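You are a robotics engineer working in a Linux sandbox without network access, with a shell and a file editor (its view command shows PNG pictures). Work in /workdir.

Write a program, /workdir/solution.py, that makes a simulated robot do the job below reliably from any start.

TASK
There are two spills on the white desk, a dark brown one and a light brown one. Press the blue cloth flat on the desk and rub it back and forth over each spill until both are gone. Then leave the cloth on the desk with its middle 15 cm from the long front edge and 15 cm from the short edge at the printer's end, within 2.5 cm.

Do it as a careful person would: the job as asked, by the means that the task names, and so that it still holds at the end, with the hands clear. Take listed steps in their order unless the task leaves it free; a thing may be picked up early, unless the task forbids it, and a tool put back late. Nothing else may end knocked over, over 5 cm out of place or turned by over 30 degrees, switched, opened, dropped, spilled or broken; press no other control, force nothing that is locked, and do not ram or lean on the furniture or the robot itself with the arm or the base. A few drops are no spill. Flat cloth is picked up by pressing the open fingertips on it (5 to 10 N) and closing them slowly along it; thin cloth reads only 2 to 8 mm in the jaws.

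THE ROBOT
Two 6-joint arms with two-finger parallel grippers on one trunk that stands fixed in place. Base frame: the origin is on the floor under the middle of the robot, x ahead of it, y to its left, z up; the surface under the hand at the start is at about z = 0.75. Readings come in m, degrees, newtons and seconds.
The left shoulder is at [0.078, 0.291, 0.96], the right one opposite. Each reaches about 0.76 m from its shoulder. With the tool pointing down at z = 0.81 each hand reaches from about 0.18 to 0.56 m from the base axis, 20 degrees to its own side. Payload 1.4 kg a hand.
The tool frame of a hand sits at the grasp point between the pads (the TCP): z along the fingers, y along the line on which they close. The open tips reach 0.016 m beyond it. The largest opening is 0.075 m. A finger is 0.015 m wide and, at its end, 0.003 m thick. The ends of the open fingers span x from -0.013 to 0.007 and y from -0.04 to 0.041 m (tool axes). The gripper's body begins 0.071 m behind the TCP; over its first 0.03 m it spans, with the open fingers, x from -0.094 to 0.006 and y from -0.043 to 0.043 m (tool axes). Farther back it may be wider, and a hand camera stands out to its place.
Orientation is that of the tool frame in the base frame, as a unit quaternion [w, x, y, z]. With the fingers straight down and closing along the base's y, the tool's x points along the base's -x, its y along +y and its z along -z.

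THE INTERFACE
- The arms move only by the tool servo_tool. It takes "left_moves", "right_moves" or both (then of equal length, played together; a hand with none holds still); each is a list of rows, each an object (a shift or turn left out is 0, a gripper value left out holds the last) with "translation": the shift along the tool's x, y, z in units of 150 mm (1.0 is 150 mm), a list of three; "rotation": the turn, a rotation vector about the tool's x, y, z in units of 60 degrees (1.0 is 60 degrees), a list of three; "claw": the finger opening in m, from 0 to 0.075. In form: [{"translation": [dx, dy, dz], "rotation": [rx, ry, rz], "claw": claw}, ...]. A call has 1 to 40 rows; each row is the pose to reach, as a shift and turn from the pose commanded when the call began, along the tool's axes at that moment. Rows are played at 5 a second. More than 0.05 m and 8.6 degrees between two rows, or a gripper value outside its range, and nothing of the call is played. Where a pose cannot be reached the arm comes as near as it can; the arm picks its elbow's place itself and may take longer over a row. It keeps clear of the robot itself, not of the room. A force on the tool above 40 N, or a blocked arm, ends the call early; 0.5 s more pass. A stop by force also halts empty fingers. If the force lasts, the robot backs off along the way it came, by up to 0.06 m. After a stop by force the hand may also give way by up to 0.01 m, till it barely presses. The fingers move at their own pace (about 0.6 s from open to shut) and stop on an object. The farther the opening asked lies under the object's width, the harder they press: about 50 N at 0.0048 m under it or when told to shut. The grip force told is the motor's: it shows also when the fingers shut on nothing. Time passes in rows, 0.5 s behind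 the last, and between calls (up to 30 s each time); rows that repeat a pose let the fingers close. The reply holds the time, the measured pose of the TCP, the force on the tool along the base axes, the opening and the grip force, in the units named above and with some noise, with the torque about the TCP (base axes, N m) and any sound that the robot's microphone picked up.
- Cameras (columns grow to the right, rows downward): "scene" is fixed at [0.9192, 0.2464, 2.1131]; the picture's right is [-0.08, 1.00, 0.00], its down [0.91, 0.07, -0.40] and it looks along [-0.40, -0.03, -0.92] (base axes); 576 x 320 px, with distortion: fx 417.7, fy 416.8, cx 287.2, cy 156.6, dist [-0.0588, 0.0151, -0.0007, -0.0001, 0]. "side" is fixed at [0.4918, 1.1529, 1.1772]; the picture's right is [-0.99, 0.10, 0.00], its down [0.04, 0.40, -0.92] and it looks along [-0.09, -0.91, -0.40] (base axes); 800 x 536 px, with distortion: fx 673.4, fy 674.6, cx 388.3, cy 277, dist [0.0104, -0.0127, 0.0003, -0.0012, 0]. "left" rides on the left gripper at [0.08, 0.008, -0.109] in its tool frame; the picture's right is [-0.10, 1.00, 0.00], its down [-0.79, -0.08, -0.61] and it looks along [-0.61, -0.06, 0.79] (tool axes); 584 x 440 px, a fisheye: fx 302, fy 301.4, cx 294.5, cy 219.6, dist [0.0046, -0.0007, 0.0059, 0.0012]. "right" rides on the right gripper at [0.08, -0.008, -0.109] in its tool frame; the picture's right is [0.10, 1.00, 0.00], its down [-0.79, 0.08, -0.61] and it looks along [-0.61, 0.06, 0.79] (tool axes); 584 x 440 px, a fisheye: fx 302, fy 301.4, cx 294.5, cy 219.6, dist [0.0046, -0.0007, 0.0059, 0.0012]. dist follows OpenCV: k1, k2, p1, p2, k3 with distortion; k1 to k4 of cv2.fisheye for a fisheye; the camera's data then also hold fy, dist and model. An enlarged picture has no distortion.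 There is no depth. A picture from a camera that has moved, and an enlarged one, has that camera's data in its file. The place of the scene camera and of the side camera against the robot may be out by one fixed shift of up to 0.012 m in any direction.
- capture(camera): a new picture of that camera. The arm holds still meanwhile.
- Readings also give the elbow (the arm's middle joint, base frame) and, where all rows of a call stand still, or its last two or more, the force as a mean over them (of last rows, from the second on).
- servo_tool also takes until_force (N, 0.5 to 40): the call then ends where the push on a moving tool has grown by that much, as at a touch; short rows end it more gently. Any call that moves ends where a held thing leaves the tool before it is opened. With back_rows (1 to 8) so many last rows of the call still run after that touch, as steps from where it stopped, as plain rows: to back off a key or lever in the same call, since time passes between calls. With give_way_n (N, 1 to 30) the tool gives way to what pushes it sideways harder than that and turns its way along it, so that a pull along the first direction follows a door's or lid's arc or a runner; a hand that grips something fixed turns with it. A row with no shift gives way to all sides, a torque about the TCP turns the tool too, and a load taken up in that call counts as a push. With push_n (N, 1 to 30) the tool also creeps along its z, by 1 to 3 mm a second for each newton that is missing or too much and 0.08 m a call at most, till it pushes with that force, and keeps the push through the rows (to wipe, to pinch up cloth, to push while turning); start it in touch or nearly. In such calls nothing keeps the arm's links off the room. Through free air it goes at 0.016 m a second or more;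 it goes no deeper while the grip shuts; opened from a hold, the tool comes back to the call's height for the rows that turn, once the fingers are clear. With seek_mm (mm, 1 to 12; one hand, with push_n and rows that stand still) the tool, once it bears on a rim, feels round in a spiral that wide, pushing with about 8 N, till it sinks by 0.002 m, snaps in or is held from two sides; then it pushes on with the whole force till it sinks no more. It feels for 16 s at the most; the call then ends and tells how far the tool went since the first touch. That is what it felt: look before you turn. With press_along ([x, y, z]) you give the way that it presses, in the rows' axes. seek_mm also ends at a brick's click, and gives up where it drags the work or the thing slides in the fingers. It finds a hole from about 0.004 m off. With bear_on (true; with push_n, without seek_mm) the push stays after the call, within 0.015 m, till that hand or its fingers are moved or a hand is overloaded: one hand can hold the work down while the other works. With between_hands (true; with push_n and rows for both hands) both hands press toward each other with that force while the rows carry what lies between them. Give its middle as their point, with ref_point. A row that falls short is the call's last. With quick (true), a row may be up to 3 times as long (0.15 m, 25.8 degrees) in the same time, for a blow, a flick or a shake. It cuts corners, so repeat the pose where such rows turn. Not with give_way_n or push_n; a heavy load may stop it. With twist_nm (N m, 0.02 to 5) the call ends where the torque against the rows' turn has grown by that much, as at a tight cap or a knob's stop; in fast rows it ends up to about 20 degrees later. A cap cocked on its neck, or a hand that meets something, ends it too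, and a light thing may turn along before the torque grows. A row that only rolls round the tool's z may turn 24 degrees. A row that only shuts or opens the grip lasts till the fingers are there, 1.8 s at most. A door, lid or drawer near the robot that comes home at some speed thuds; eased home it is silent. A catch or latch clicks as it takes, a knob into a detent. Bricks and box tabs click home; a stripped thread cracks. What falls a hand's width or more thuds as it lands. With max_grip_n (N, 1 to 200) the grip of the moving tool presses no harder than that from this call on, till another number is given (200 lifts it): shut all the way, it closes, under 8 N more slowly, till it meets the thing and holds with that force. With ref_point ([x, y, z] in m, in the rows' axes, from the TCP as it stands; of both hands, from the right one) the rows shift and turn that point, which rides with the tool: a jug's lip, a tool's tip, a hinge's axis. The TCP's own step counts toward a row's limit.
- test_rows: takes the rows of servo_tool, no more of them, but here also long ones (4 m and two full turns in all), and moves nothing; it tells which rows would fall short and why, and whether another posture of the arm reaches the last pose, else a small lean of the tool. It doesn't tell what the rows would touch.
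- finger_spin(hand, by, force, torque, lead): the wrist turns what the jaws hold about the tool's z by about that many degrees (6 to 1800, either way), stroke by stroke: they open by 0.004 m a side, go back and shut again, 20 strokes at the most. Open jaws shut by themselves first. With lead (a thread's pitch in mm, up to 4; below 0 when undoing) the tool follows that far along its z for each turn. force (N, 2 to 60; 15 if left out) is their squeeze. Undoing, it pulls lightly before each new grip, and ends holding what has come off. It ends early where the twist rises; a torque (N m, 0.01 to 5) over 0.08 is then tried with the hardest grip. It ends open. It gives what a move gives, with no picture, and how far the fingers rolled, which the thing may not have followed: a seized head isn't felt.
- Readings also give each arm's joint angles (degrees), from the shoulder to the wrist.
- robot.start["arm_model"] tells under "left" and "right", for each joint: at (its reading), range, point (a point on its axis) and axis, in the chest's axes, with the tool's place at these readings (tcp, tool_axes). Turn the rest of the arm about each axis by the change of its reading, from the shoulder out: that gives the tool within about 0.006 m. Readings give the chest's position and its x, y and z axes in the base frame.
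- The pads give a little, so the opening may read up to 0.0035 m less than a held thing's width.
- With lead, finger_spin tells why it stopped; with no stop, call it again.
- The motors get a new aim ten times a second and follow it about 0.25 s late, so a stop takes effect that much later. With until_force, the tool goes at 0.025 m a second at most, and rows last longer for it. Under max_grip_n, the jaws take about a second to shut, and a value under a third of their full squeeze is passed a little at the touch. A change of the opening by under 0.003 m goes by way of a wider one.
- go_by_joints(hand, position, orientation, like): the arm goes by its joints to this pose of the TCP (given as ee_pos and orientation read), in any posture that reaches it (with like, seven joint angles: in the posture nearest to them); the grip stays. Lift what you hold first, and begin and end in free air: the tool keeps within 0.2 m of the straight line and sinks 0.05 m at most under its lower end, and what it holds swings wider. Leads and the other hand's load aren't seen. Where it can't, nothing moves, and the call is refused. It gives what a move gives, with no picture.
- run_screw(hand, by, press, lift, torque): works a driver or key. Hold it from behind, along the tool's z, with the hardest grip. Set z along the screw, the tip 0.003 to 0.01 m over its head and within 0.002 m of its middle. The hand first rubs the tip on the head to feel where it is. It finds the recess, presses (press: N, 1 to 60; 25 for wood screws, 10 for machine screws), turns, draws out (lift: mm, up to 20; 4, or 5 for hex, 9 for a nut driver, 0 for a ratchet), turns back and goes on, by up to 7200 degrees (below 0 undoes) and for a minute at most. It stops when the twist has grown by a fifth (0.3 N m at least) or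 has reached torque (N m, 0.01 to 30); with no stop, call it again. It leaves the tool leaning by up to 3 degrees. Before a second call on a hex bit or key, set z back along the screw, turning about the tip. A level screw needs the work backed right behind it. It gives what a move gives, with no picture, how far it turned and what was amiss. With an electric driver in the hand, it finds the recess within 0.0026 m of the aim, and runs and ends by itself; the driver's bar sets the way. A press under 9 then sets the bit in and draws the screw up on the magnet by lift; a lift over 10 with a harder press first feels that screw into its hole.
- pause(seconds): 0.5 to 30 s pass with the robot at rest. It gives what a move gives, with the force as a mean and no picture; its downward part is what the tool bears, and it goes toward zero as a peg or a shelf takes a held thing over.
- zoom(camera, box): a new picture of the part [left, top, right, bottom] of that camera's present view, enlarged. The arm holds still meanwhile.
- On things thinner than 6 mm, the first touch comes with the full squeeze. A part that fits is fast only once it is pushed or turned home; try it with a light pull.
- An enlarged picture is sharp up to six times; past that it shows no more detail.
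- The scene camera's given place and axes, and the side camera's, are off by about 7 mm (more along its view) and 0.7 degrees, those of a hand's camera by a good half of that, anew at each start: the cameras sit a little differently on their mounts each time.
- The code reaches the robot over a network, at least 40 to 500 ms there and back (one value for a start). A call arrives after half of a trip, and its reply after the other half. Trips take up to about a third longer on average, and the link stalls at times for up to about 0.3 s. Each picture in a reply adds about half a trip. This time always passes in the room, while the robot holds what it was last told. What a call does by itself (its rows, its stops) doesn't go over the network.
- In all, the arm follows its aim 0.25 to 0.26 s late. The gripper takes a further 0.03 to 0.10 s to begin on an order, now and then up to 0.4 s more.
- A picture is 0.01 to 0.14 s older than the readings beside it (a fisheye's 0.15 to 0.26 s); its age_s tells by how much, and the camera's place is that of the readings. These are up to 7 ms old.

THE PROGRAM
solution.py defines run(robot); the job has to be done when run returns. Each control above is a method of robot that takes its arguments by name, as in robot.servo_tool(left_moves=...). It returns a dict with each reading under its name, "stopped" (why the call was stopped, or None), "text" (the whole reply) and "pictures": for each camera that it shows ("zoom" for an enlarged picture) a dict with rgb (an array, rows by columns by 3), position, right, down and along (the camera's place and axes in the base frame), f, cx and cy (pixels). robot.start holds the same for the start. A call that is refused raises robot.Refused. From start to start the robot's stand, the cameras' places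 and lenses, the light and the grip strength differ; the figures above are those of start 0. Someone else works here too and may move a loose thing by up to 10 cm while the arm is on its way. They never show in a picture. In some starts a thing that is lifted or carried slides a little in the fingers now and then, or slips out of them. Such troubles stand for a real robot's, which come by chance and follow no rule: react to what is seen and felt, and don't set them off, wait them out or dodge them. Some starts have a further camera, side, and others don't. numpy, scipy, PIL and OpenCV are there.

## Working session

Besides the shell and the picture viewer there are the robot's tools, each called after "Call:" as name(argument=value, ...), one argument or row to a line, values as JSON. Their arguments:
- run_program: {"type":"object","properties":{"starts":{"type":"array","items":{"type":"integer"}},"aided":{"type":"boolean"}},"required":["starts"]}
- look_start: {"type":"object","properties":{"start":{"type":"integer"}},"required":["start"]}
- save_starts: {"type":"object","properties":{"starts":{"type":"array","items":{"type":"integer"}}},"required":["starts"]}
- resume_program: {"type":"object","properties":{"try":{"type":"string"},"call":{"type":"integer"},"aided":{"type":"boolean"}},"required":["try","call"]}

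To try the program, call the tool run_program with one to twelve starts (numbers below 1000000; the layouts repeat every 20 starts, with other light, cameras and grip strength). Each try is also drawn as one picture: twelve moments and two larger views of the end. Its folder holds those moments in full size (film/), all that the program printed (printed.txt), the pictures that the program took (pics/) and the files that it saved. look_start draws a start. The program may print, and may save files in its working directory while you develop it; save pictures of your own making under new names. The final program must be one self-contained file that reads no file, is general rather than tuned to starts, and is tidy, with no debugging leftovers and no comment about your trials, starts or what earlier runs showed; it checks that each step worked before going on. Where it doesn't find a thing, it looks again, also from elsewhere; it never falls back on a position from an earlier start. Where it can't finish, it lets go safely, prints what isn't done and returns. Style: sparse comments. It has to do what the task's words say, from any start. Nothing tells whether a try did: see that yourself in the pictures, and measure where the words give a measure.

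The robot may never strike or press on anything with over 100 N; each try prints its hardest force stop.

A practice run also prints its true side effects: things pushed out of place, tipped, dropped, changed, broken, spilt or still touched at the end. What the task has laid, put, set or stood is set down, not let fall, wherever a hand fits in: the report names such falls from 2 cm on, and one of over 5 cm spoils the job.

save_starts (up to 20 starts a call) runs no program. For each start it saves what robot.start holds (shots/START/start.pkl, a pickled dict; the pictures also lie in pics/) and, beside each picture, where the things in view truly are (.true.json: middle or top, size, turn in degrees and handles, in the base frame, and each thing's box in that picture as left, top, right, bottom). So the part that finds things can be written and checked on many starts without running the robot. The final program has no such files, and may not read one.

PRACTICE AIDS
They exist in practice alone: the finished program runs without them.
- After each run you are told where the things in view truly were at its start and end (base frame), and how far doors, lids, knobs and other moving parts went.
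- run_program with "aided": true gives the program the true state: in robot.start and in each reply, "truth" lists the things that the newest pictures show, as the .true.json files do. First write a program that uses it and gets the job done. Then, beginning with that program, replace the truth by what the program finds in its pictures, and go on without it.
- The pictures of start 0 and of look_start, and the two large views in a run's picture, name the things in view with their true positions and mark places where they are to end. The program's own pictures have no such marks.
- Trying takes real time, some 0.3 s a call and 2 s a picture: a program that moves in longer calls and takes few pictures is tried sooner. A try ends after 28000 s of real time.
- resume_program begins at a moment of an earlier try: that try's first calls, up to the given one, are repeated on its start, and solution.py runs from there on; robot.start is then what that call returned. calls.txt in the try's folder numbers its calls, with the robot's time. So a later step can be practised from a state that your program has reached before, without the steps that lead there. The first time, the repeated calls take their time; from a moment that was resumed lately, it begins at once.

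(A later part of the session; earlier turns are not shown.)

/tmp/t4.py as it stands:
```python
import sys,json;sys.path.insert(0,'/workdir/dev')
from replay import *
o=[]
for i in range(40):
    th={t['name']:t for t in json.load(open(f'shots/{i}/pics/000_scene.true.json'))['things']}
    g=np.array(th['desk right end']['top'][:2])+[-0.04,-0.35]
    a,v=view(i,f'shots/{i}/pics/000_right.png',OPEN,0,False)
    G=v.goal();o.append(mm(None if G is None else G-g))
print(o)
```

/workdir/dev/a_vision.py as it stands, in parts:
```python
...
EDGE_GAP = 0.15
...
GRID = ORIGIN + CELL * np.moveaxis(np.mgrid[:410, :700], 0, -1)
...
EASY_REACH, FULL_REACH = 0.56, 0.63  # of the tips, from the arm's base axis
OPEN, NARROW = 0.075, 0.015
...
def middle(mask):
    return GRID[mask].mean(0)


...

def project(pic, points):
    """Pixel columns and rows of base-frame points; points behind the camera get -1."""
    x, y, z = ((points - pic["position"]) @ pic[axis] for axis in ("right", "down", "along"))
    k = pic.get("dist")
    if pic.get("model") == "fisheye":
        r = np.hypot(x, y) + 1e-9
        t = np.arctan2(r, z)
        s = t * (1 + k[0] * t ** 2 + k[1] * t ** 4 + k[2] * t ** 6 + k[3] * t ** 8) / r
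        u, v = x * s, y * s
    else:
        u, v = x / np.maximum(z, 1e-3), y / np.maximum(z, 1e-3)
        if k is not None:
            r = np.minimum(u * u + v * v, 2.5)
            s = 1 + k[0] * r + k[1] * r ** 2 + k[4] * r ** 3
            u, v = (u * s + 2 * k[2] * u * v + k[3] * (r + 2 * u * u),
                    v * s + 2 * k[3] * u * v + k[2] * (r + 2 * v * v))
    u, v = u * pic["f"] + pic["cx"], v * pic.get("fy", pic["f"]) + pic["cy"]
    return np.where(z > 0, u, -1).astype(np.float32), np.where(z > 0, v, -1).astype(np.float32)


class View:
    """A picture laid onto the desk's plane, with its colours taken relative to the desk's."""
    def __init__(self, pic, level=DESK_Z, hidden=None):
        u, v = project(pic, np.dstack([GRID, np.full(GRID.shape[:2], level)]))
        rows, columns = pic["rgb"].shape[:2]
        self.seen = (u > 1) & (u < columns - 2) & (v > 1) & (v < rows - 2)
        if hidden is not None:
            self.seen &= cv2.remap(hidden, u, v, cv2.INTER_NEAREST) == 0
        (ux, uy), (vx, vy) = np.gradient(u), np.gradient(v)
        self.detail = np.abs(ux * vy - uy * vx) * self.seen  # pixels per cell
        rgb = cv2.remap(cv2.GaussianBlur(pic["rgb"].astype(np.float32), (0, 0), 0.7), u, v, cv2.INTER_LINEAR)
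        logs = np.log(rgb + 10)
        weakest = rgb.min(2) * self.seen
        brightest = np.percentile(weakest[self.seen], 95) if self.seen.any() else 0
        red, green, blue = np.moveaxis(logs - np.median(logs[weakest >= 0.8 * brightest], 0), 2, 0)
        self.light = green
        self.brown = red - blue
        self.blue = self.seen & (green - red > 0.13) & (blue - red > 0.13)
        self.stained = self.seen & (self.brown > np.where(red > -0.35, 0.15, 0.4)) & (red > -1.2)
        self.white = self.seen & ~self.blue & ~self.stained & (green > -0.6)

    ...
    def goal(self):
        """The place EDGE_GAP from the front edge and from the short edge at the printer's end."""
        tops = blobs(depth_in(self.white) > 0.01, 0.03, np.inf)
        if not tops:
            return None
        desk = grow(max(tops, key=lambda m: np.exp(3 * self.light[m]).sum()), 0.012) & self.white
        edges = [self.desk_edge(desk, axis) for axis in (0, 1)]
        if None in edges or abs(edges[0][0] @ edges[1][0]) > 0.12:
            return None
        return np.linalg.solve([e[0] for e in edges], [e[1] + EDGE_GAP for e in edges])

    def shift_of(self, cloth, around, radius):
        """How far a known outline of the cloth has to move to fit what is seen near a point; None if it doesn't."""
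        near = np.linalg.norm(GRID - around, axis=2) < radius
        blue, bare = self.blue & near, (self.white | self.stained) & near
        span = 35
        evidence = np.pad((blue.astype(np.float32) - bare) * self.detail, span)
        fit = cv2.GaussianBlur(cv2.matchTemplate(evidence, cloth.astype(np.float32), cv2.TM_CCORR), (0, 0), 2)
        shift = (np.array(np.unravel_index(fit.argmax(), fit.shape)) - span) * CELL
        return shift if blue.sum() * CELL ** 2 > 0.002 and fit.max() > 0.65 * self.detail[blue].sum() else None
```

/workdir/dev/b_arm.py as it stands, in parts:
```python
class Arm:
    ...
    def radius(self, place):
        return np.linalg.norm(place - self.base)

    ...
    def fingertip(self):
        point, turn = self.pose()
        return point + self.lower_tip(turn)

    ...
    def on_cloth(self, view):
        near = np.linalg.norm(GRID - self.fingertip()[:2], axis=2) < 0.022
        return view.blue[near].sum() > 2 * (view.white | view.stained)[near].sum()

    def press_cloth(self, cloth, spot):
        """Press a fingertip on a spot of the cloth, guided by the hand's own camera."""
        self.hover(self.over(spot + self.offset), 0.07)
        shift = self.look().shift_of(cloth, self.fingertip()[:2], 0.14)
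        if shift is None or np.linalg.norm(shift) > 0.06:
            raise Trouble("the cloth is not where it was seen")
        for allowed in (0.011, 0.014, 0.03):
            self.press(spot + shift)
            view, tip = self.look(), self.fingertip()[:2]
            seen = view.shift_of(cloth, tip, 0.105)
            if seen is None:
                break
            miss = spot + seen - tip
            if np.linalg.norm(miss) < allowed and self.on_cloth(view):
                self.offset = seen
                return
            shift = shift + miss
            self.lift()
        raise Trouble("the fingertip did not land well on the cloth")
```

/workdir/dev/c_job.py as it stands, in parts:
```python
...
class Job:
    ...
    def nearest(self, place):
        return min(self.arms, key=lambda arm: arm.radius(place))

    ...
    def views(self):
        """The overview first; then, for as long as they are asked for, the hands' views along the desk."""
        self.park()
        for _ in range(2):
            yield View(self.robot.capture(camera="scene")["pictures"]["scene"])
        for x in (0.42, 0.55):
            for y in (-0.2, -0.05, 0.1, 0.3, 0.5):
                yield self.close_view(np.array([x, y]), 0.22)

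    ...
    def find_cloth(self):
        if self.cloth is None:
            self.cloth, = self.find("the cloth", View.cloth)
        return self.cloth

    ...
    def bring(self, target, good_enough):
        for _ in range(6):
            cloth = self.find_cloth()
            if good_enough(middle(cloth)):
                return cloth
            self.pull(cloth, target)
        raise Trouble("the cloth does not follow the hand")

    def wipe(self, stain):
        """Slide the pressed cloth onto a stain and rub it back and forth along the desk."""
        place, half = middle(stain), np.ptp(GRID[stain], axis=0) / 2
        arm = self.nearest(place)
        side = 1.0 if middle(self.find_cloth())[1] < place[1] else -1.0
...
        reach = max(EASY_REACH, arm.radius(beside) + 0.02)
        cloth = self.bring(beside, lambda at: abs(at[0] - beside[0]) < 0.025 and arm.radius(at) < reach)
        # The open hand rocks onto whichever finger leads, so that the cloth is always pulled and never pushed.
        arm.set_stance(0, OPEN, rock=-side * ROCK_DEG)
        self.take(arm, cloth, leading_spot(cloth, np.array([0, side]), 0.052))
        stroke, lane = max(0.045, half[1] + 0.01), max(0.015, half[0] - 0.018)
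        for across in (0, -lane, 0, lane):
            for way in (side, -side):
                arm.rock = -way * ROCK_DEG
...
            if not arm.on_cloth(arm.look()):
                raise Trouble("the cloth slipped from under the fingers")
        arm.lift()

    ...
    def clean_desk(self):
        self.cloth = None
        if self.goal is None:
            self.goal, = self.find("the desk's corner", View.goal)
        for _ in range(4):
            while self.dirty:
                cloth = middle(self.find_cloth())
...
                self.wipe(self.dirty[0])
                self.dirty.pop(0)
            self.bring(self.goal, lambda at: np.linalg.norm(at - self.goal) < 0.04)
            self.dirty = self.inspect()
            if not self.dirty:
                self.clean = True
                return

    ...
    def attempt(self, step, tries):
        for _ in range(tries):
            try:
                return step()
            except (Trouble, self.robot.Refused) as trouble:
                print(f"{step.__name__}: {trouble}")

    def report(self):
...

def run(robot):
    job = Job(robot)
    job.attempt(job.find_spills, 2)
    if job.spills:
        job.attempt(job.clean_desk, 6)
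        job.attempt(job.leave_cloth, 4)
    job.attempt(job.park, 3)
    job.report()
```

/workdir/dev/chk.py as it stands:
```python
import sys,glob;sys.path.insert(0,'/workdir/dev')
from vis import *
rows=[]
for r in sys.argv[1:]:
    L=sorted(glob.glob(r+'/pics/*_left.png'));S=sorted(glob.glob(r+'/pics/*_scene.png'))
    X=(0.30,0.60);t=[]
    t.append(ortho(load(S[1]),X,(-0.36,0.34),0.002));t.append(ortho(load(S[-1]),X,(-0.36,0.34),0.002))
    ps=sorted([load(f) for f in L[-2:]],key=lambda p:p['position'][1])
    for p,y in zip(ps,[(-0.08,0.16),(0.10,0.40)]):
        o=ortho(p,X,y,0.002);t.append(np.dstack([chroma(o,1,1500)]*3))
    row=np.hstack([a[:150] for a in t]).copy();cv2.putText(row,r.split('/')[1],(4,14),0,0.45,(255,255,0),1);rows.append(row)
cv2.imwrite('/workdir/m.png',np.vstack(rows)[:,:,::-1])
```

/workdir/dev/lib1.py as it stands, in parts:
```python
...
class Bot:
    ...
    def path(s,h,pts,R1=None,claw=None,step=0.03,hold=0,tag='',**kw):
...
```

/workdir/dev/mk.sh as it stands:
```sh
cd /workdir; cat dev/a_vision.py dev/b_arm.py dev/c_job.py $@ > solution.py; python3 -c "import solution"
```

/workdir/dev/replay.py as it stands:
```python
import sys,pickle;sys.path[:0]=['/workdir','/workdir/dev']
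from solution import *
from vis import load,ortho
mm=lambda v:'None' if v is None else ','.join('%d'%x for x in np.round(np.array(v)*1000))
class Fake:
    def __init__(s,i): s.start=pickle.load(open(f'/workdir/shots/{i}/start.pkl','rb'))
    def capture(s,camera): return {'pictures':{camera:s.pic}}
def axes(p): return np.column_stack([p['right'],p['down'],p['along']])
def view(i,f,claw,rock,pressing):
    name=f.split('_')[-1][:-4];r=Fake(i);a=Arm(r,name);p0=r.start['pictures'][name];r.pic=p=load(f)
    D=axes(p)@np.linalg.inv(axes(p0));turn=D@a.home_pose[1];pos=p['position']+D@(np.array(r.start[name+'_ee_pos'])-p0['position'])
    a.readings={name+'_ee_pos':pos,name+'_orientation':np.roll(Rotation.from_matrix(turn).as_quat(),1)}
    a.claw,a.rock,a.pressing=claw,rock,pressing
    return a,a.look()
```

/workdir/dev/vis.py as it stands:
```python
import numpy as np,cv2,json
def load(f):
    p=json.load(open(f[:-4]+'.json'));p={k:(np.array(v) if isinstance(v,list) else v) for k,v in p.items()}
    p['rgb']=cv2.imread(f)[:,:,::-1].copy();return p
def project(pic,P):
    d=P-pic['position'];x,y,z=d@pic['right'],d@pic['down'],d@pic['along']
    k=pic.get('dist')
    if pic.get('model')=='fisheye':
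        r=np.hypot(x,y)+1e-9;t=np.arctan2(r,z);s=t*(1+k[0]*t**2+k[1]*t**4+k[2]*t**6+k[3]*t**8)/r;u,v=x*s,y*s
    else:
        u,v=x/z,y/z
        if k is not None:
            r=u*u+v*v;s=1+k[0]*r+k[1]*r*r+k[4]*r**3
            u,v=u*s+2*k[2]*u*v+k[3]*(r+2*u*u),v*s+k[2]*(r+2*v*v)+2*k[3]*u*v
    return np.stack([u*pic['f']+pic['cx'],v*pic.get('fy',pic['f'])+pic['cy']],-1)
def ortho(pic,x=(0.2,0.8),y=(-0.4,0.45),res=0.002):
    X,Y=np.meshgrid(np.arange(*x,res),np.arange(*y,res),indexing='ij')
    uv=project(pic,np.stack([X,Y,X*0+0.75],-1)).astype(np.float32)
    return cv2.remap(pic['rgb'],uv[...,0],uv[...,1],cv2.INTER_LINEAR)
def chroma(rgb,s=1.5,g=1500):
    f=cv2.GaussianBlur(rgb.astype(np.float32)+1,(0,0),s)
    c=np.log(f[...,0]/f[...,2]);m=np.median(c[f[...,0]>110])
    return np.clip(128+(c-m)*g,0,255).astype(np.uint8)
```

View /workdir/m.png

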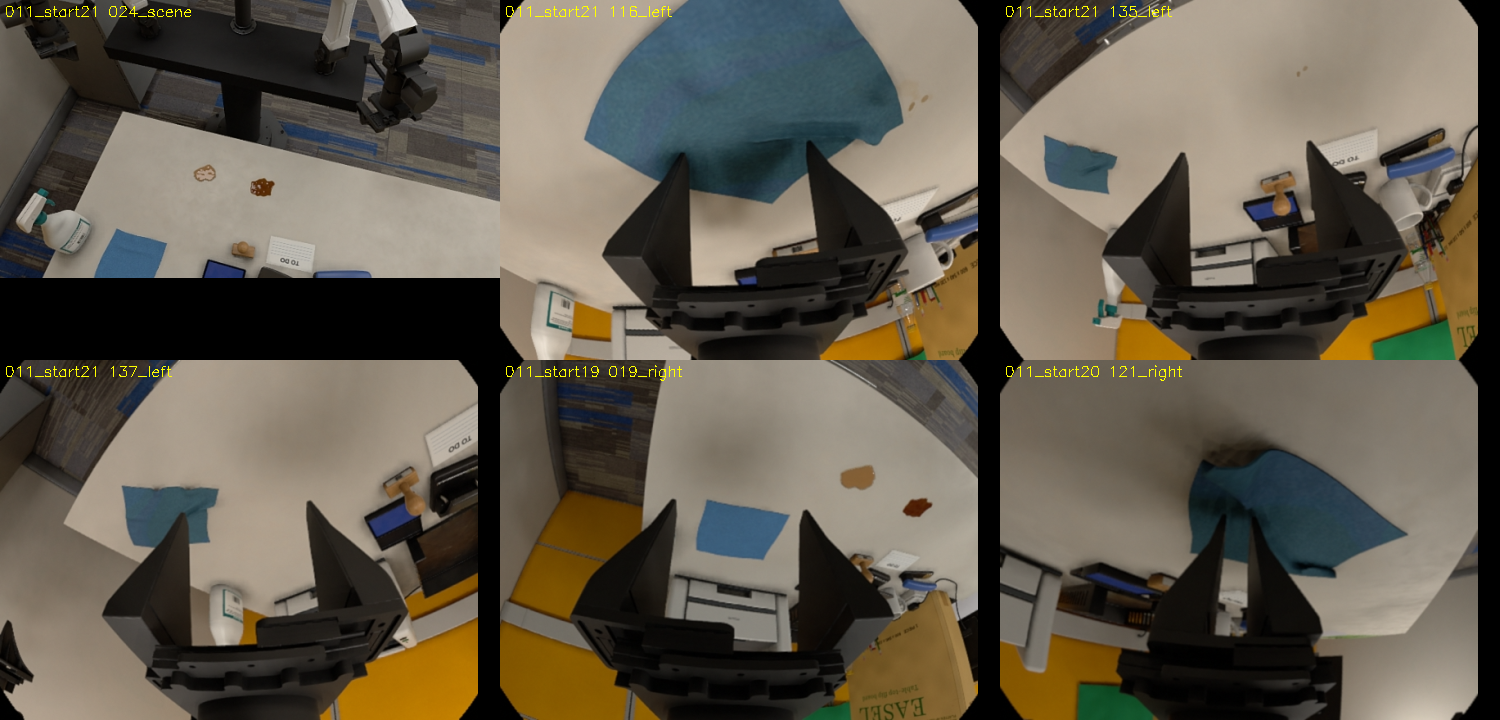

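```bash
cd /workdir && python3 - <<'E'
a=open('dev/a_vision.py').read()
a=a.replace('''        if hidden is not None:
''','''        self.seen[[0, -1], :] = self.seen[:, [0, -1]] = False
        if hidden is not None:
''')
a=a.replace('''        return np.linalg.solve([e[0] for e in edges], [e[1] + EDGE_GAP for e in edges])
''','''        goal = np.linalg.solve([e[0] for e in edges], [e[1] + EDGE_GAP for e in edges])
        around = self.seen & disc(goal, EDGE_GAP - 0.01)
        return goal if (desk | self.blue)[around].sum() > 0.8 * around.sum() else None
''')
a=a.replace('''def project(''','''def disc(centre, radius):
    return np.linalg.norm(GRID - centre, axis=2) < radius


def project(''')
a=a.replace('''    def shift_of(self, cloth, around, radius):
        """How far a known outline of the cloth has to move to fit what is seen near a point; None if it doesn't."""
        near = np.linalg.norm(GRID - around, axis=2) < radius
        blue, bare = self.blue & near, (self.white | self.stained) & near
''','''    def shift_of(self, cloth, region):
        """How far a known outline of the cloth has to move to fit what is seen in a region; None if it doesn't."""
        blue, bare = self.blue & region, (self.white | self.stained) & region
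''')
open('dev/a_vision.py','w').write(a)
b=open('dev/b_arm.py').read()
b=b.replace("near = np.linalg.norm(GRID - self.fingertip()[:2], axis=2) < 0.022","near = disc(self.fingertip()[:2], 0.022)")
b=b.replace("shift_of(cloth, self.fingertip()[:2], 0.14)","shift_of(cloth, disc(self.fingertip()[:2], 0.14))").replace("shift_of(cloth, tip, 0.105)","shift_of(cloth, disc(tip, 0.105))")
open('dev/b_arm.py','w').write(b)
c=open('dev/c_job.py').read()
c=c.replace('''        for x in (0.42, 0.55):
            for y in (-0.2, -0.05, 0.1, 0.3, 0.5):''','''        for y in (-0.2, -0.05, 0.1, 0.3, 0.5):
            for x in (0.37, 0.5):''')
open('dev/c_job.py','w').write(c)
E
sh dev/mk.sh; python3 /tmp/t4.py; python3 dev/t_vis.py | awk '{printf "%s:%s ", $1,$6}'; cat > /tmp/t5.py <<'E'
import sys,glob;sys.path.insert(0,'/workdir/dev')
from replay import *
print()
print([mm(view(19,f,OPEN,0,0)[1].goal()) for f in sorted(glob.glob('runs/011_start19/pics/*t.png')) if load(f)['position'][2]>1.05][:45])
E
python3 /tmp/t5.py;  R=runs/011_start21/pics; L=($(ls $R/*_left.png)); n=${#L[@]}; python3 dev/mont.py 4 400 ${L[@]:6:4} ${L[@]:n-6:4}
```

```text
['6,22', '4,9', '6,7', '3,-13', 'None', '5,-3', '-7,-11', '6,0', '4,4', '-1,31', '-6,0', '-5,3', '-14,6', '-5,15', 'None', '-4,-13', '5,16', '-1,-10', '7,5', '-9,-5', '4,21', '6,0', '13,14', '-4,-6', '-10,3', '7,-2', '-8,-11', 'None', '1,0', '2,31', '-5,-4', '-10,3', '-16,1', '-7,16', '-5,4', '-2,-10', '5,17', '12,0', '1,-9', '-3,-2']
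0:2,0 
['421,-175', 'None', 'None', '427,-180', 'None', '423,-176', 'None', 'None', 'None', 'None', '415,-157', 'None', 'None', '413,-166', 'None', 'None', '412,-165', 'None', 'None', '412,-154', 'None', 'None', 'None', '426,-180', 'None', 'None', 'None', 'None', '427,-180', '412,-166', 'None', 'None', 'None', '425,-178', 'None', 'None', 'None', 'None', 'None', '412,-161', 'None', 'None', 'None', '425,-179', 'None']Traceback (most recent call last):
  File "/workdir/dev/t_vis.py", line 11, in <module>
    print(i,'S' if 'side' in s['pictures'] else '-','off',mm(middle(m)-c),'rel',mm(None if G is None else middle(m)-G-c+g),'hand',mm(None if Gr is None else Gr-g),' '.join(mm(middle(p)-G)+':%d'%(p.sum()*.04) for p in P))
                                                                                                                                                                   ~~~~~~~~^^^^^^^^^^^^^^^^^^^^^^^^^^^^^^^^^^^^^^^^^^^^^^^^
  File "/workdir/dev/t_vis.py", line 11, in <genexpr>
    print(i,'S' if 'side' in s['pictures'] else '-','off',mm(middle(m)-c),'rel',mm(None if G is None else middle(m)-G-c+g),'hand',mm(None if Gr is None else Gr-g),' '.join(mm(middle(p)-G)+':%d'%(p.sum()*.04) for p in P))
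                                                                                                                                                                               ~~~~~~~~~^~
TypeError: unsupported operand type(s) for -: 'float' and 'NoneType'
```

View /workdir/m.png

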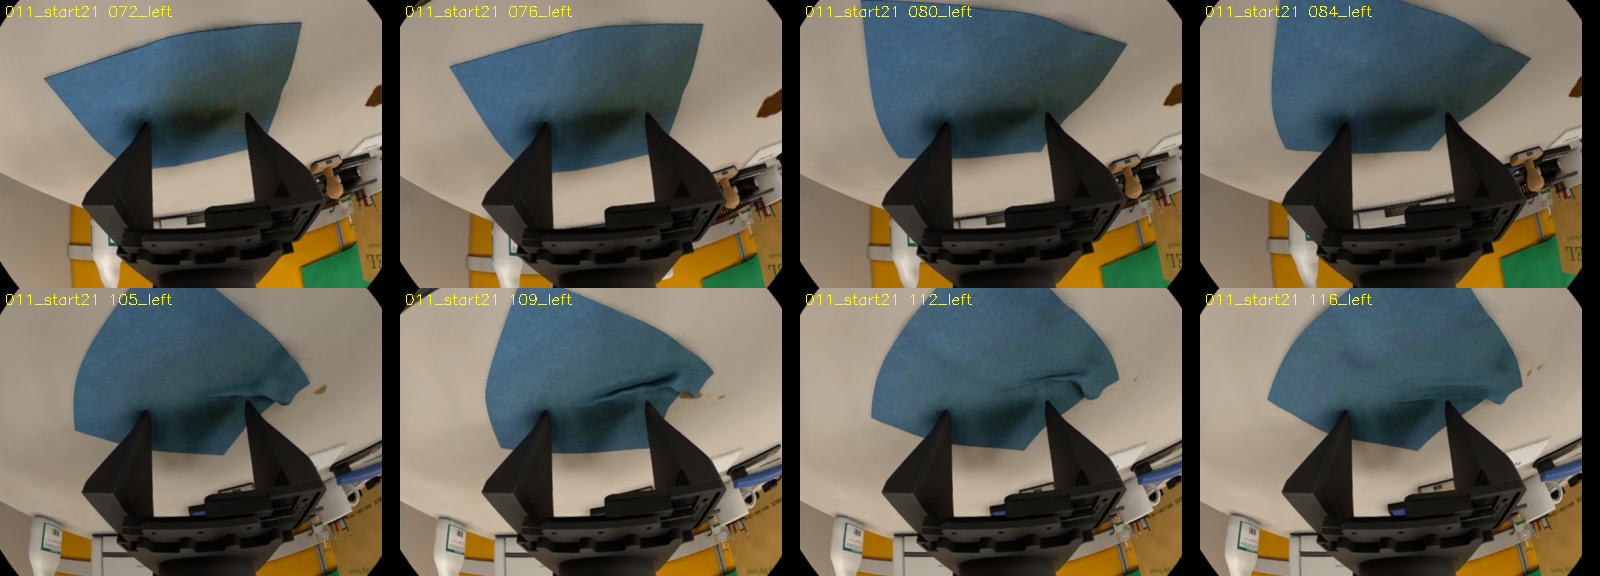

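```bash
cd /workdir && python3 - <<'E'
c=open('dev/c_job.py').read()
old=c[c.index('        place, half = middle(stain)'):c.index('        # The open hand rocks')]
c=c.replace(old,'''        place, half = middle(stain), np.ptp(GRID[stain], axis=0) / 2
        spill = min(map(middle, self.spills), key=lambda p: np.linalg.norm(p - place))
        place[0] = np.clip(place[0], spill[0] - 0.025, spill[0] + 0.025)  # clear of the edge and of the things behind
        arm = self.nearest(place)
        side = 1.0 if middle(self.find_cloth())[1] < place[1] else -1.0
        beside = place - arm.offset - [0, side * (half[1] + 0.09)]
        reach = max(EASY_REACH, arm.radius(beside) + 0.02)

        def lined_up(at):
            return abs(at[0] - beside[0]) < 0.03 + 0.25 * abs(at[1] - beside[1]) and arm.radius(at) < reach

        cloth = self.bring(beside, lined_up)
''')
c=c.replace("max(0.015, half[0] - 0.018)","np.clip(half[0] - 0.018, 0.015, 0.03)")
open('dev/c_job.py','w').write(c)
E
sh dev/mk.sh; cat > dev/t_goal.py <<'E'
import sys,glob;sys.path.insert(0,'/workdir/dev')
from replay import *
for r in sys.argv[1:]:
    S=sorted(glob.glob(r+'/pics/*_scene.png'));o=[]
    for f in (S[1],S[-1]):
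        v=View(load(f));g=v.goal()
        o.append('None' if g is None else '%.2f'%(v.white|v.blue)[v.seen&disc(g,.14)].mean())
    print(r[5:],*o,end=' | ')
E
python3 dev/t_goal.py runs/009* runs/010* runs/011*; sh dev/mk.sh dev/z_debug.py dev/z_stress.py
```

```text
009_start1 1.00 1.00 | 009_start10 1.00 1.00 | 009_start13 1.00 1.00 | 009_start2 1.00 1.00 | 010_start11 1.00 1.00 | 010_start12 1.00 1.00 | 010_start14 1.00 1.00 | 010_start15 1.00 1.00 | 010_start16 1.00 1.00 | 010_start17 1.00 1.00 | 010_start4 1.00 1.00 | 010_start5 1.00 1.00 | 010_start7 1.00 1.00 | 010_start8 1.00 1.00 | 011_start15 1.00 1.00 | 011_start19 1.00 1.00 | 011_start20 1.00 1.00 | 011_start21 1.00 1.00 | 011_start22 1.00 1.00 | 011_start24 1.00 1.00 | 
```

Call:
run_program(
  starts=[19,21,20],
  aided=true,
)

```text
start 19: the program ran to its end; ended at 267 s after 146 calls; force stops 0; side effects: none; picture: runs/012_start19/film.png
truly, at the start (base frame, m): cleaning cloth middle [0.638, -0.122, 0.751], its own corners [[0.549, -0.05, 0.751], [0.566, -0.207, 0.751], [0.723, -0.192, 0.751], [0.706, -0.036, 0.751]], 100% lying open; desk right end top [0.47, 0.18, 0.75], turned -90.0 degrees; rubber stamp middle [0.615, 0.195, 0.789], turned -85.0 degrees; index card middle [0.588, 0.325, 0.751], turned -87.0 degrees; ink pad middle [0.698, 0.162, 0.758], turned -90.0 degrees; hole punch lever middle [0.69, 0.306, 0.808], turned to -0.0 degrees (shut 0.0, open 16.0); spray bottle trigger middle [0.664, -0.269, 0.975], turned to -0.0 degrees (shut 0.0, open 20.0); hole punch middle [0.7, 0.305, 0.769], turned -98.0 degrees; stapler arm middle [0.62, 0.469, 0.791], turned to -0.0 degrees (shut 0.0, open 9.0); stapler middle [0.62, 0.47, 0.766], turned -76.0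 degrees; ink pad lid middle [0.772, 0.162, 0.753], turned to 180.0 degrees (shut 0.0, open 180.0)
truly, at the end (base frame, m): cleaning cloth middle [0.433, -0.17, 0.751], its own corners [[0.489, -0.073, 0.751], [0.351, -0.103, 0.751], [0.369, -0.255, 0.751], [0.517, -0.222, 0.751]], 94% lying open; desk right end top [0.47, 0.18, 0.75], turned -90.0 degrees; stapler arm middle [0.62, 0.469, 0.791], turned to -0.0 degrees (shut 0.0, open 9.0); index card middle [0.588, 0.325, 0.751], turned -87.0 degrees; stapler middle [0.62, 0.47, 0.766], turned -76.0 degrees; spray bottle trigger middle [0.664, -0.269, 0.975], turned to -0.0 degrees (shut 0.0, open 20.0)
truly, parts that move: hole punch lever turns from 0 (shut) to 16 (open) degrees: -0 at the start, -0 to -0 on the way, -0 at the end; spray bottle trigger turns from 0 (shut) to 20 (open) degrees: -0 at the start, -0 to -0 on the way, -0 at the end; stapler arm turns from 0 (shut) to 9 (open) degrees: -0 at the start, -0 to -0 on the way, -0 at the end; ink pad lid turns from 0 (shut) to 180 (open) degrees: 180 at the start, 180 to 180 on the way, 180 at the end; printer toner door turns from 0 (shut) to 88 (open) degrees: -0 at the start, -0 to -0 on the way, -0 at the end; printer power button slides from 0 (shut) to 2 (open) mm: -0 at the start, -0 to -0 on the way, -0 at the end; printer paper drawer slides from 0 (shut) to 320 (open) mm: 0 at the start, 0 to 0 on the way, 0 at the end; printer test page button slides from 0 (shut) to 2 (open) mm: -0 at the start, -0 to -0 on the way, -0 at the end
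No trace is left where the cloth wiped.
The cloth's middle lies 3 mm from its place.

start 21: the program ran to its end; ended at 224 s after 119 calls; force stops 0; side effects: none; picture: runs/012_start21/film.png
truly, at the start (base frame, m): cleaning cloth middle [0.688, -0.122, 0.751], its own corners [[0.599, -0.05, 0.751], [0.616, -0.207, 0.751], [0.773, -0.192, 0.751], [0.756, -0.036, 0.751]], 100% lying open; desk right end top [0.52, 0.18, 0.75], turned -90.0 degrees; rubber stamp middle [0.665, 0.195, 0.789], turned -85.0 degrees; spray bottle trigger middle [0.714, -0.269, 0.975], turned to -0.0 degrees (shut 0.0, open 20.0); index card middle [0.638, 0.325, 0.751], turned -87.0 degrees; spray bottle middle [0.75, -0.275, 0.885], turned -10.0 degrees; ink pad middle [0.748, 0.162, 0.758], turned -90.0 degrees; hole punch lever middle [0.74, 0.306, 0.808], turned to -0.0 degrees (shut 0.0, open 16.0)
truly, at the end (base frame, m): cleaning cloth middle [0.482, -0.167, 0.751], its own corners [[0.44, -0.065, 0.751], [0.386, -0.196, 0.751], [0.521, -0.272, 0.751], [0.563, -0.121, 0.751]], 89% lying open; desk right end top [0.52, 0.18, 0.75], turned -90.0 degrees; stapler arm middle [0.67, 0.468, 0.791], turned to -0.0 degrees (shut 0.0, open 9.0); index card middle [0.638, 0.325, 0.751], turned -87.0 degrees
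truly, parts that move: spray bottle trigger turns from 0 (shut) to 20 (open) degrees: -0 at the start, -0 to -0 on the way, -0 at the end; hole punch lever turns from 0 (shut) to 16 (open) degrees: -0 at the start, -0 to -0 on the way, -0 at the end; stapler arm turns from 0 (shut) to 9 (open) degrees: -0 at the start, -0 to -0 on the way, -0 at the end; printer toner door turns from 0 (shut) to 88 (open) degrees: -0 at the start, -0 to -0 on the way, -0 at the end; ink pad lid turns from 0 (shut) to 180 (open) degrees: 180 at the start, 180 to 180 on the way, 180 at the end; top drawer unit drawer slides from 0 (shut) to 455 (open) mm: 0 at the start, 0 to 0 on the way, 0 at the end; printer power button slides from 0 (shut) to 2 (open) mm: -0 at the start, -0 to -0 on the way, -0 at the end; printer paper drawer slides from 0 (shut) to 320 (open) mm: 0 at the start, 0 to 0 on the way, 0 at the end
No trace is left where the cloth wiped.
The cloth's middle lies 2 mm from its place.

start 20: the program ran to its end; ended at 301 s after 144 calls; force stops 0; side effects: none; picture: runs/012_start20/film.png
truly, at the start (base frame, m): cleaning cloth middle [0.638, -0.072, 0.751], its own corners [[0.549, 0.0, 0.751], [0.566, -0.157, 0.751], [0.723, -0.142, 0.751], [0.706, 0.014, 0.751]], 100% lying open; desk right end top [0.47, 0.23, 0.75], turned -90.0 degrees; rubber stamp middle [0.615, 0.245, 0.789], turned -85.0 degrees; index card middle [0.588, 0.375, 0.751], turned -87.0 degrees; ink pad middle [0.698, 0.212, 0.758], turned -90.0 degrees; hole punch lever middle [0.69, 0.356, 0.808], turned to -0.0 degrees (shut 0.0, open 16.0); spray bottle trigger middle [0.664, -0.219, 0.975], turned to -0.0 degrees (shut 0.0, open 20.0); hole punch middle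 [0.7, 0.355, 0.769], turned -98.0 degrees
truly, at the end (base frame, m): cleaning cloth middle [0.434, -0.116, 0.753], its own corners [[0.477, -0.031, 0.751], [0.378, -0.048, 0.751], [0.372, -0.165, 0.751], [0.51, -0.15, 0.751]], 64% lying open; desk right end top [0.47, 0.23, 0.75], turned -90.0 degrees; index card middle [0.588, 0.375, 0.751], turned -87.0 degrees; stapler arm middle [0.62, 0.519, 0.791], turned to -0.0 degrees (shut 0.0, open 9.0); stapler middle [0.62, 0.52, 0.766], turned -76.0 degrees; rubber stamp middle [0.615, 0.245, 0.789], turned -85.0 degrees
truly, parts that move: hole punch lever turns from 0 (shut) to 16 (open) degrees: -0 at the start, -0 to -0 on the way, -0 at the end; spray bottle trigger turns from 0 (shut) to 20 (open) degrees: -0 at the start, -0 to -0 on the way, -0 at the end; stapler arm turns from 0 (shut) to 9 (open) degrees: -0 at the start, -0 to -0 on the way, -0 at the end; printer toner door turns from 0 (shut) to 88 (open) degrees: -0 at the start, -0 to -0 on the way, -0 at the end; ink pad lid turns from 0 (shut) to 180 (open) degrees: 180 at the start, 180 to 180 on the way, 180 at the end; top drawer unit drawer slides from 0 (shut) to 455 (open) mm: 0 at the start, 0 to 0 on the way, 0 at the end; printer power button slides from 0 (shut) to 2 (open) mm: -0 at the start, -0 to -0 on the way, -0 at the end; printer paper drawer slides from 0 (shut) to 320 (open) mm: 0 at the start, 0 to 0 on the way, 0 at the end
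No trace is left where the cloth wiped.
The cloth's middle lies 2 mm from its place.
```

```bash
cd /workdir; grep -E '^(inspect|press|slide)' runs/012_start20/log.txt | awk '{if($1=="inspect")print; else print $1,$2,$5,$10,$11,$12}' | tail -36; python3 dev/chk.py runs/012_*
```

```text
press l 412,-72 411,-68 o0.92 y-0
slide l 417,101 400,101 o0.89 y-22
slide l 417,11 394,9 o1.0 y-28
slide l 402,101 388,103 o0.92 y-28
slide l 402,11 381,9 o1.0 y-28
slide l 417,101 392,104 o0.96 y-35
slide l 417,11 388,14 o1.0 y-40
slide l 432,101 404,107 o0.97 y-44
slide l 432,11 400,14 o1.0 y-46
press l 391,15 399,14 o1.0 y-46
slide l 421,285 396,276 o0.97 y-86
slide l 421,195 396,192 o0.97 y-85
slide l 406,285 391,272 o0.95 y-80
slide l 406,195 389,191 o0.93 y-73
slide l 421,285 397,276 o0.93 y-79
slide l 421,195 400,194 o0.94 y-79
slide l 436,285 411,277 o0.93 y-79
slide l 436,195 413,199 o0.95 y-81
press r 413,166 413,199 o0.94 y-81
press r 411,154 413,199 o0.94 y-81
slide r 433,-169 417,-113 o0.93 y-65
inspect ['452,281 a3.2']
press l 409,-112 417,-113 o0.93 y-65
slide l 446,326 432,310 o0.92 y-83
slide l 446,236 435,230 o0.88 y-85
slide l 431,326 430,304 o0.93 y-80
slide l 431,236 427,229 o0.82 y-78
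slide l 446,326 436,306 o0.86 y-88
slide l 446,236 440,232 o0.64 y-90
slide l 461,326 453,317 o0.77 y-91
slide l 461,236 455,233 o0.64 y-92
press l 444,186 454,232 o0.65 y-92
slide l 428,-120 439,-64 o0.64 y-84
press r 437,-93 439,-64 o0.64 y-85
slide r 430,-153 434,-117 o0.64 y-83
inspect []
```

View /workdir/m.png

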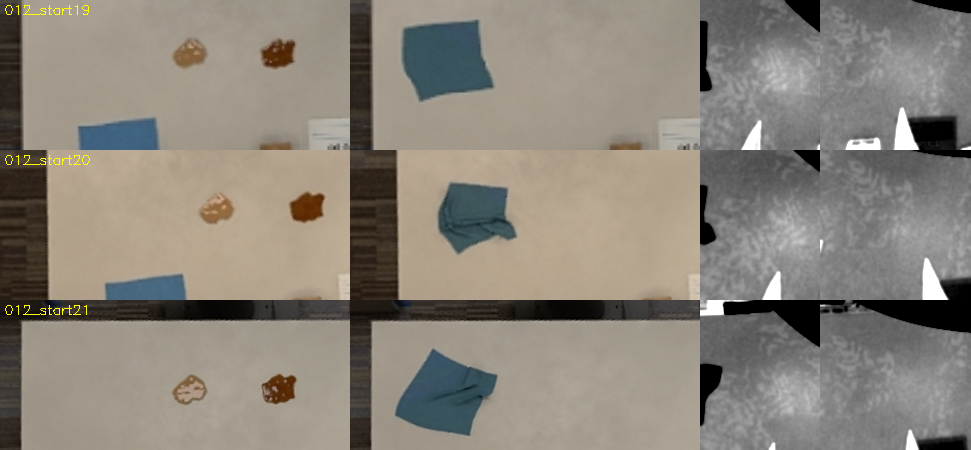

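```bash
cd /workdir && python3 - <<'E'
c=open('dev/c_job.py').read()
c=c.replace('''        spill = min(map(middle, self.spills), key=lambda p: np.linalg.norm(p - place))
        place[0] = np.clip(place[0], spill[0] - 0.025, spill[0] + 0.025)  # clear of the edge and of the things behind
''','''        # Stray drops are wiped from near their spill's line, clear of the desk's edge and of the things behind.
        spill = min(self.spills, key=lambda m: np.linalg.norm(middle(m) - place))
        place[0] = middle(spill)[0] + np.clip(place[0] - middle(spill)[0], -0.025, 0.025)
''')
c=c.replace("for across in (0, -lane, 0, lane):","for across in (0, -lane, 0, lane) if stain is spill else (-lane, lane):")
c=c.replace('''        self.cloth = None
        if self.goal is None:''','''        self.cloth, self.clean = None, False
        if self.goal is None:''')
old=c[c.index('def run(robot):'):]
c=c.replace(old,'''def run(robot):
    job = Job(robot)
    for _ in range(2):  # the cloth may hide a spill until it has been moved
        job.attempt(job.find_spills, 2)
        job.attempt(job.clean_desk, 6)
        if len(job.spills) == 2:
            break
    job.attempt(job.leave_cloth, 4)
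    job.attempt(job.park, 3)
    job.report()
''')
open('dev/c_job.py','w').write(c)
a=open('dev/a_vision.py').read()
a=a.replace('''from the short edge at the printer's end."""''','''from the short edge at the printer's end, on the right."""''')
open('dev/a_vision.py','w').write(a)
E
sh dev/mk.sh; python3 -m pyflakes solution.py; awk 'length>120' solution.py; wc -l solution.py; sed -n '/^def leading_spot/,$p' solution.py
```

```text
588 solution.py
def leading_spot(cloth, way, farthest=0.1):
    """The spot farthest ahead of the cloth's middle that is still well inside its edge."""
    spots = middle(cloth) + np.arange(0, farthest, CELL)[:, None] * way
    depth = ndimage.map_coordinates(depth_in(cloth), ((spots - ORIGIN) / CELL).T, order=1)
    return spots[depth >= min(0.024, depth.max())][-1]


class Job:
    def __init__(self, robot):
        self.robot = robot
        self.arms = [Arm(robot, "left"), Arm(robot, "right")]
        self.spills, self.dirty = [], []  # masks, as the nearest hand sees them
        self.clean = False
        self.cloth = self.goal = self.miss = None

    def park(self):
        for arm in sorted(self.arms, key=lambda a: not a.pressing):
            arm.park()

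    def nearest(self, place):
        return min(self.arms, key=lambda arm: arm.radius(place))

    def close_view(self, place, height=0.17):
        arm = self.nearest(place)
        for other in self.arms:
            other.lift() if other is arm else other.park()
        return arm.look_at(place, height)

    def views(self):
        """The overview first; then, for as long as they are asked for, the hands' views along the desk."""
        self.park()
        for _ in range(2):
            yield View(self.robot.capture(camera="scene")["pictures"]["scene"])
        for y in (-0.2, -0.05, 0.1, 0.3, 0.5):
            for x in (0.37, 0.5):
                yield self.close_view(np.array([x, y]), 0.22)

    def find(self, what, *finders):
        for view in self.views():
            found = [finder(view) for finder in finders]
            if all(f is not None for f in found):
                return found
        raise Trouble(f"{what} could not be found")

    def find_cloth(self):
        if self.cloth is None:
            self.cloth, = self.find("the cloth", View.cloth)
        return self.cloth

    def is_known(self, patch):
        return any(np.linalg.norm(middle(patch) - middle(spill)) < 0.07 for spill in self.spills)

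    def confirm_spill(self, patch):
        """A brown patch that keeps its outline when seen from elsewhere lies flat on the desk."""
        for other in self.close_view(middle(patch)).brown_patches():
            shift = middle(other) - middle(patch)
            moved = shifted(patch, shift)
            same = np.linalg.norm(shift) < 0.07 and (moved & other).sum() > 0.65 * (moved | other).sum()
            if same and not self.is_known(other):
                if not self.spills:
                    self.nearest(middle(patch)).offset = shift
                self.spills.append(other)
                self.dirty.append(other)
                return

    def find_spills(self):
        for view in self.views():
            for patch in sorted(view.brown_patches(), key=lambda m: middle(m)[0]):
                if self.nearest(middle(patch)).radius(middle(patch)) < FULL_REACH and not self.is_known(patch):
                    self.confirm_spill(patch)
                if len(self.spills) == 2:
                    return
        raise Trouble("a spill could not be found")

    def pull(self, cloth, target):
        """Slide the cloth by its leading edge toward a target, as far as one hand can take it."""
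        move = target - middle(cloth)
        spot = leading_spot(cloth, unit(move))
        options = []
        for arm in self.arms:
            places = np.linspace(spot, spot + move, 21) + arm.offset
            radii = np.array([arm.radius(p) for p in places])
            share = (np.cumprod(radii <= max(EASY_REACH, radii[0])).sum() - 1) / 20
            if radii[0] < FULL_REACH and share > 0.1:
                options.append((share, -radii.max(), arm))
        if options:
            share, _, arm = max(options, key=lambda option: option[:2])
            move = move * share
        else:
            arm = self.nearest(middle(cloth))
            move = 0.1 * unit(arm.base - middle(cloth))
            spot = leading_spot(cloth, unit(move))
        # With its camera turned to the side the hand can lean farther and so reach farther.
        spin = -90 * np.sign(arm.base[1]) if arm.radius(spot + arm.offset) > FULL_REACH else 0
        arm.set_stance(arm.bearing(max(spot, spot + move, key=arm.radius)), NARROW, spin=spin)
        self.take(arm, cloth, spot)
        arm.slide(arm.place + move + SLACK * unit(move), min(0.05, np.linalg.norm(move) + SLACK))
        arm.lift()

    def take(self, arm, cloth, spot):
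        for other in self.arms:
            if other is not arm:
                other.park()
        self.cloth = self.miss = None
        arm.press_cloth(cloth, spot)

    def bring(self, target, good_enough):
        for _ in range(6):
            cloth = self.find_cloth()
            if good_enough(middle(cloth)):
                return cloth
            self.pull(cloth, target)
        raise Trouble("the cloth does not follow the hand")

    def wipe(self, stain):
        """Slide the pressed cloth onto a stain and rub it back and forth along the desk."""
        place, half = middle(stain), np.ptp(GRID[stain], axis=0) / 2
        # Stray drops are wiped from near their spill's line, clear of the desk's edge and of the things behind.
        spill = min(self.spills, key=lambda m: np.linalg.norm(middle(m) - place))
        place[0] = middle(spill)[0] + np.clip(place[0] - middle(spill)[0], -0.025, 0.025)
        arm = self.nearest(place)
        side = 1.0 if middle(self.find_cloth())[1] < place[1] else -1.0
        beside = place - arm.offset - [0, side * (half[1] + 0.09)]
        reach = max(EASY_REACH, arm.radius(beside) + 0.02)

        def lined_up(at):
            return abs(at[0] - beside[0]) < 0.03 + 0.25 * abs(at[1] - beside[1]) and arm.radius(at) < reach

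        cloth = self.bring(beside, lined_up)
        # The open hand rocks onto whichever finger leads, so that the cloth is always pulled and never pushed.
        arm.set_stance(0, OPEN, rock=-side * ROCK_DEG)
        self.take(arm, cloth, leading_spot(cloth, np.array([0, side]), 0.052))
        stroke, lane = max(0.045, half[1] + 0.01), np.clip(half[0] - 0.018, 0.015, 0.03)
        for across in (0, -lane, 0, lane) if stain is spill else (-lane, lane):
            for way in (side, -side):
                arm.rock = -way * ROCK_DEG
                arm.slide(place + [across, way * stroke], 0.03)
            if not arm.on_cloth(arm.look()):
                raise Trouble("the cloth slipped from under the fingers")
        arm.lift()

    def inspect(self):
        """What is left at and around the spills' places."""
        left = np.zeros(GRID.shape[:2], bool)
        for spill in self.spills:
            view = self.close_view(middle(spill))
            if (view.white | view.stained)[spill].mean() < 0.9:
                raise Trouble("a spill's place is hidden")
            left |= view.residue((np.abs(GRID - middle(spill)) < [0.11, 0.16]).all(2))
        return [hull(m & left) for m in blobs(grow(left, 0.025), 0, np.inf)]

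    def clean_desk(self):
        self.cloth, self.clean = None, False
        if self.goal is None:
            self.goal, = self.find("the desk's corner", View.goal)
        for _ in range(4):
            while self.dirty:
                cloth = middle(self.find_cloth())
                self.dirty.sort(key=lambda stain: np.linalg.norm(middle(stain) - cloth))
                self.wipe(self.dirty[0])
                self.dirty.pop(0)
            self.bring(self.goal, lambda at: np.linalg.norm(at - self.goal) < 0.04)
            self.dirty = self.inspect()
            if not self.dirty:
                self.clean = True
                return

    def leave_cloth(self):
        for allowed in (0.008, 0.009, 0.01, 0.012, 0.015, 0.018, np.inf):
            cloth, goal = self.find("the cloth by the desk's corner", View.cloth, View.goal)
            self.miss = np.linalg.norm(goal - middle(cloth))
            if self.miss < allowed:
                return
            self.pull(cloth, goal)

    def attempt(self, step, tries):
        for _ in range(tries):
            try:
                return step()
            except (Trouble, self.robot.Refused) as trouble:
                print(f"{step.__name__}: {trouble}")

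    def report(self):
        if len(self.spills) < 2:
            print(f"Not done: only {len(self.spills)} of the two spills were found.")
        if self.spills:
            print("No trace is left where the cloth wiped." if self.clean else "Not done: the desk is not clean.")
        if self.miss is None:
            print("Not done: the cloth is not known to lie at its place.")
        else:
            verdict = "The" if self.miss < GOAL_TOLERANCE else "Not done: the"
            print(f"{verdict} cloth's middle lies {1000 * self.miss:.0f} mm from its place.")


def run(robot):
    job = Job(robot)
    for _ in range(2):  # the cloth may hide a spill until it has been moved
        job.attempt(job.find_spills, 2)
        job.attempt(job.clean_desk, 6)
        if len(job.spills) == 2:
            break
    job.attempt(job.leave_cloth, 4)
    job.attempt(job.park, 3)
    job.report()
python3.13: No module named pyflakes
```

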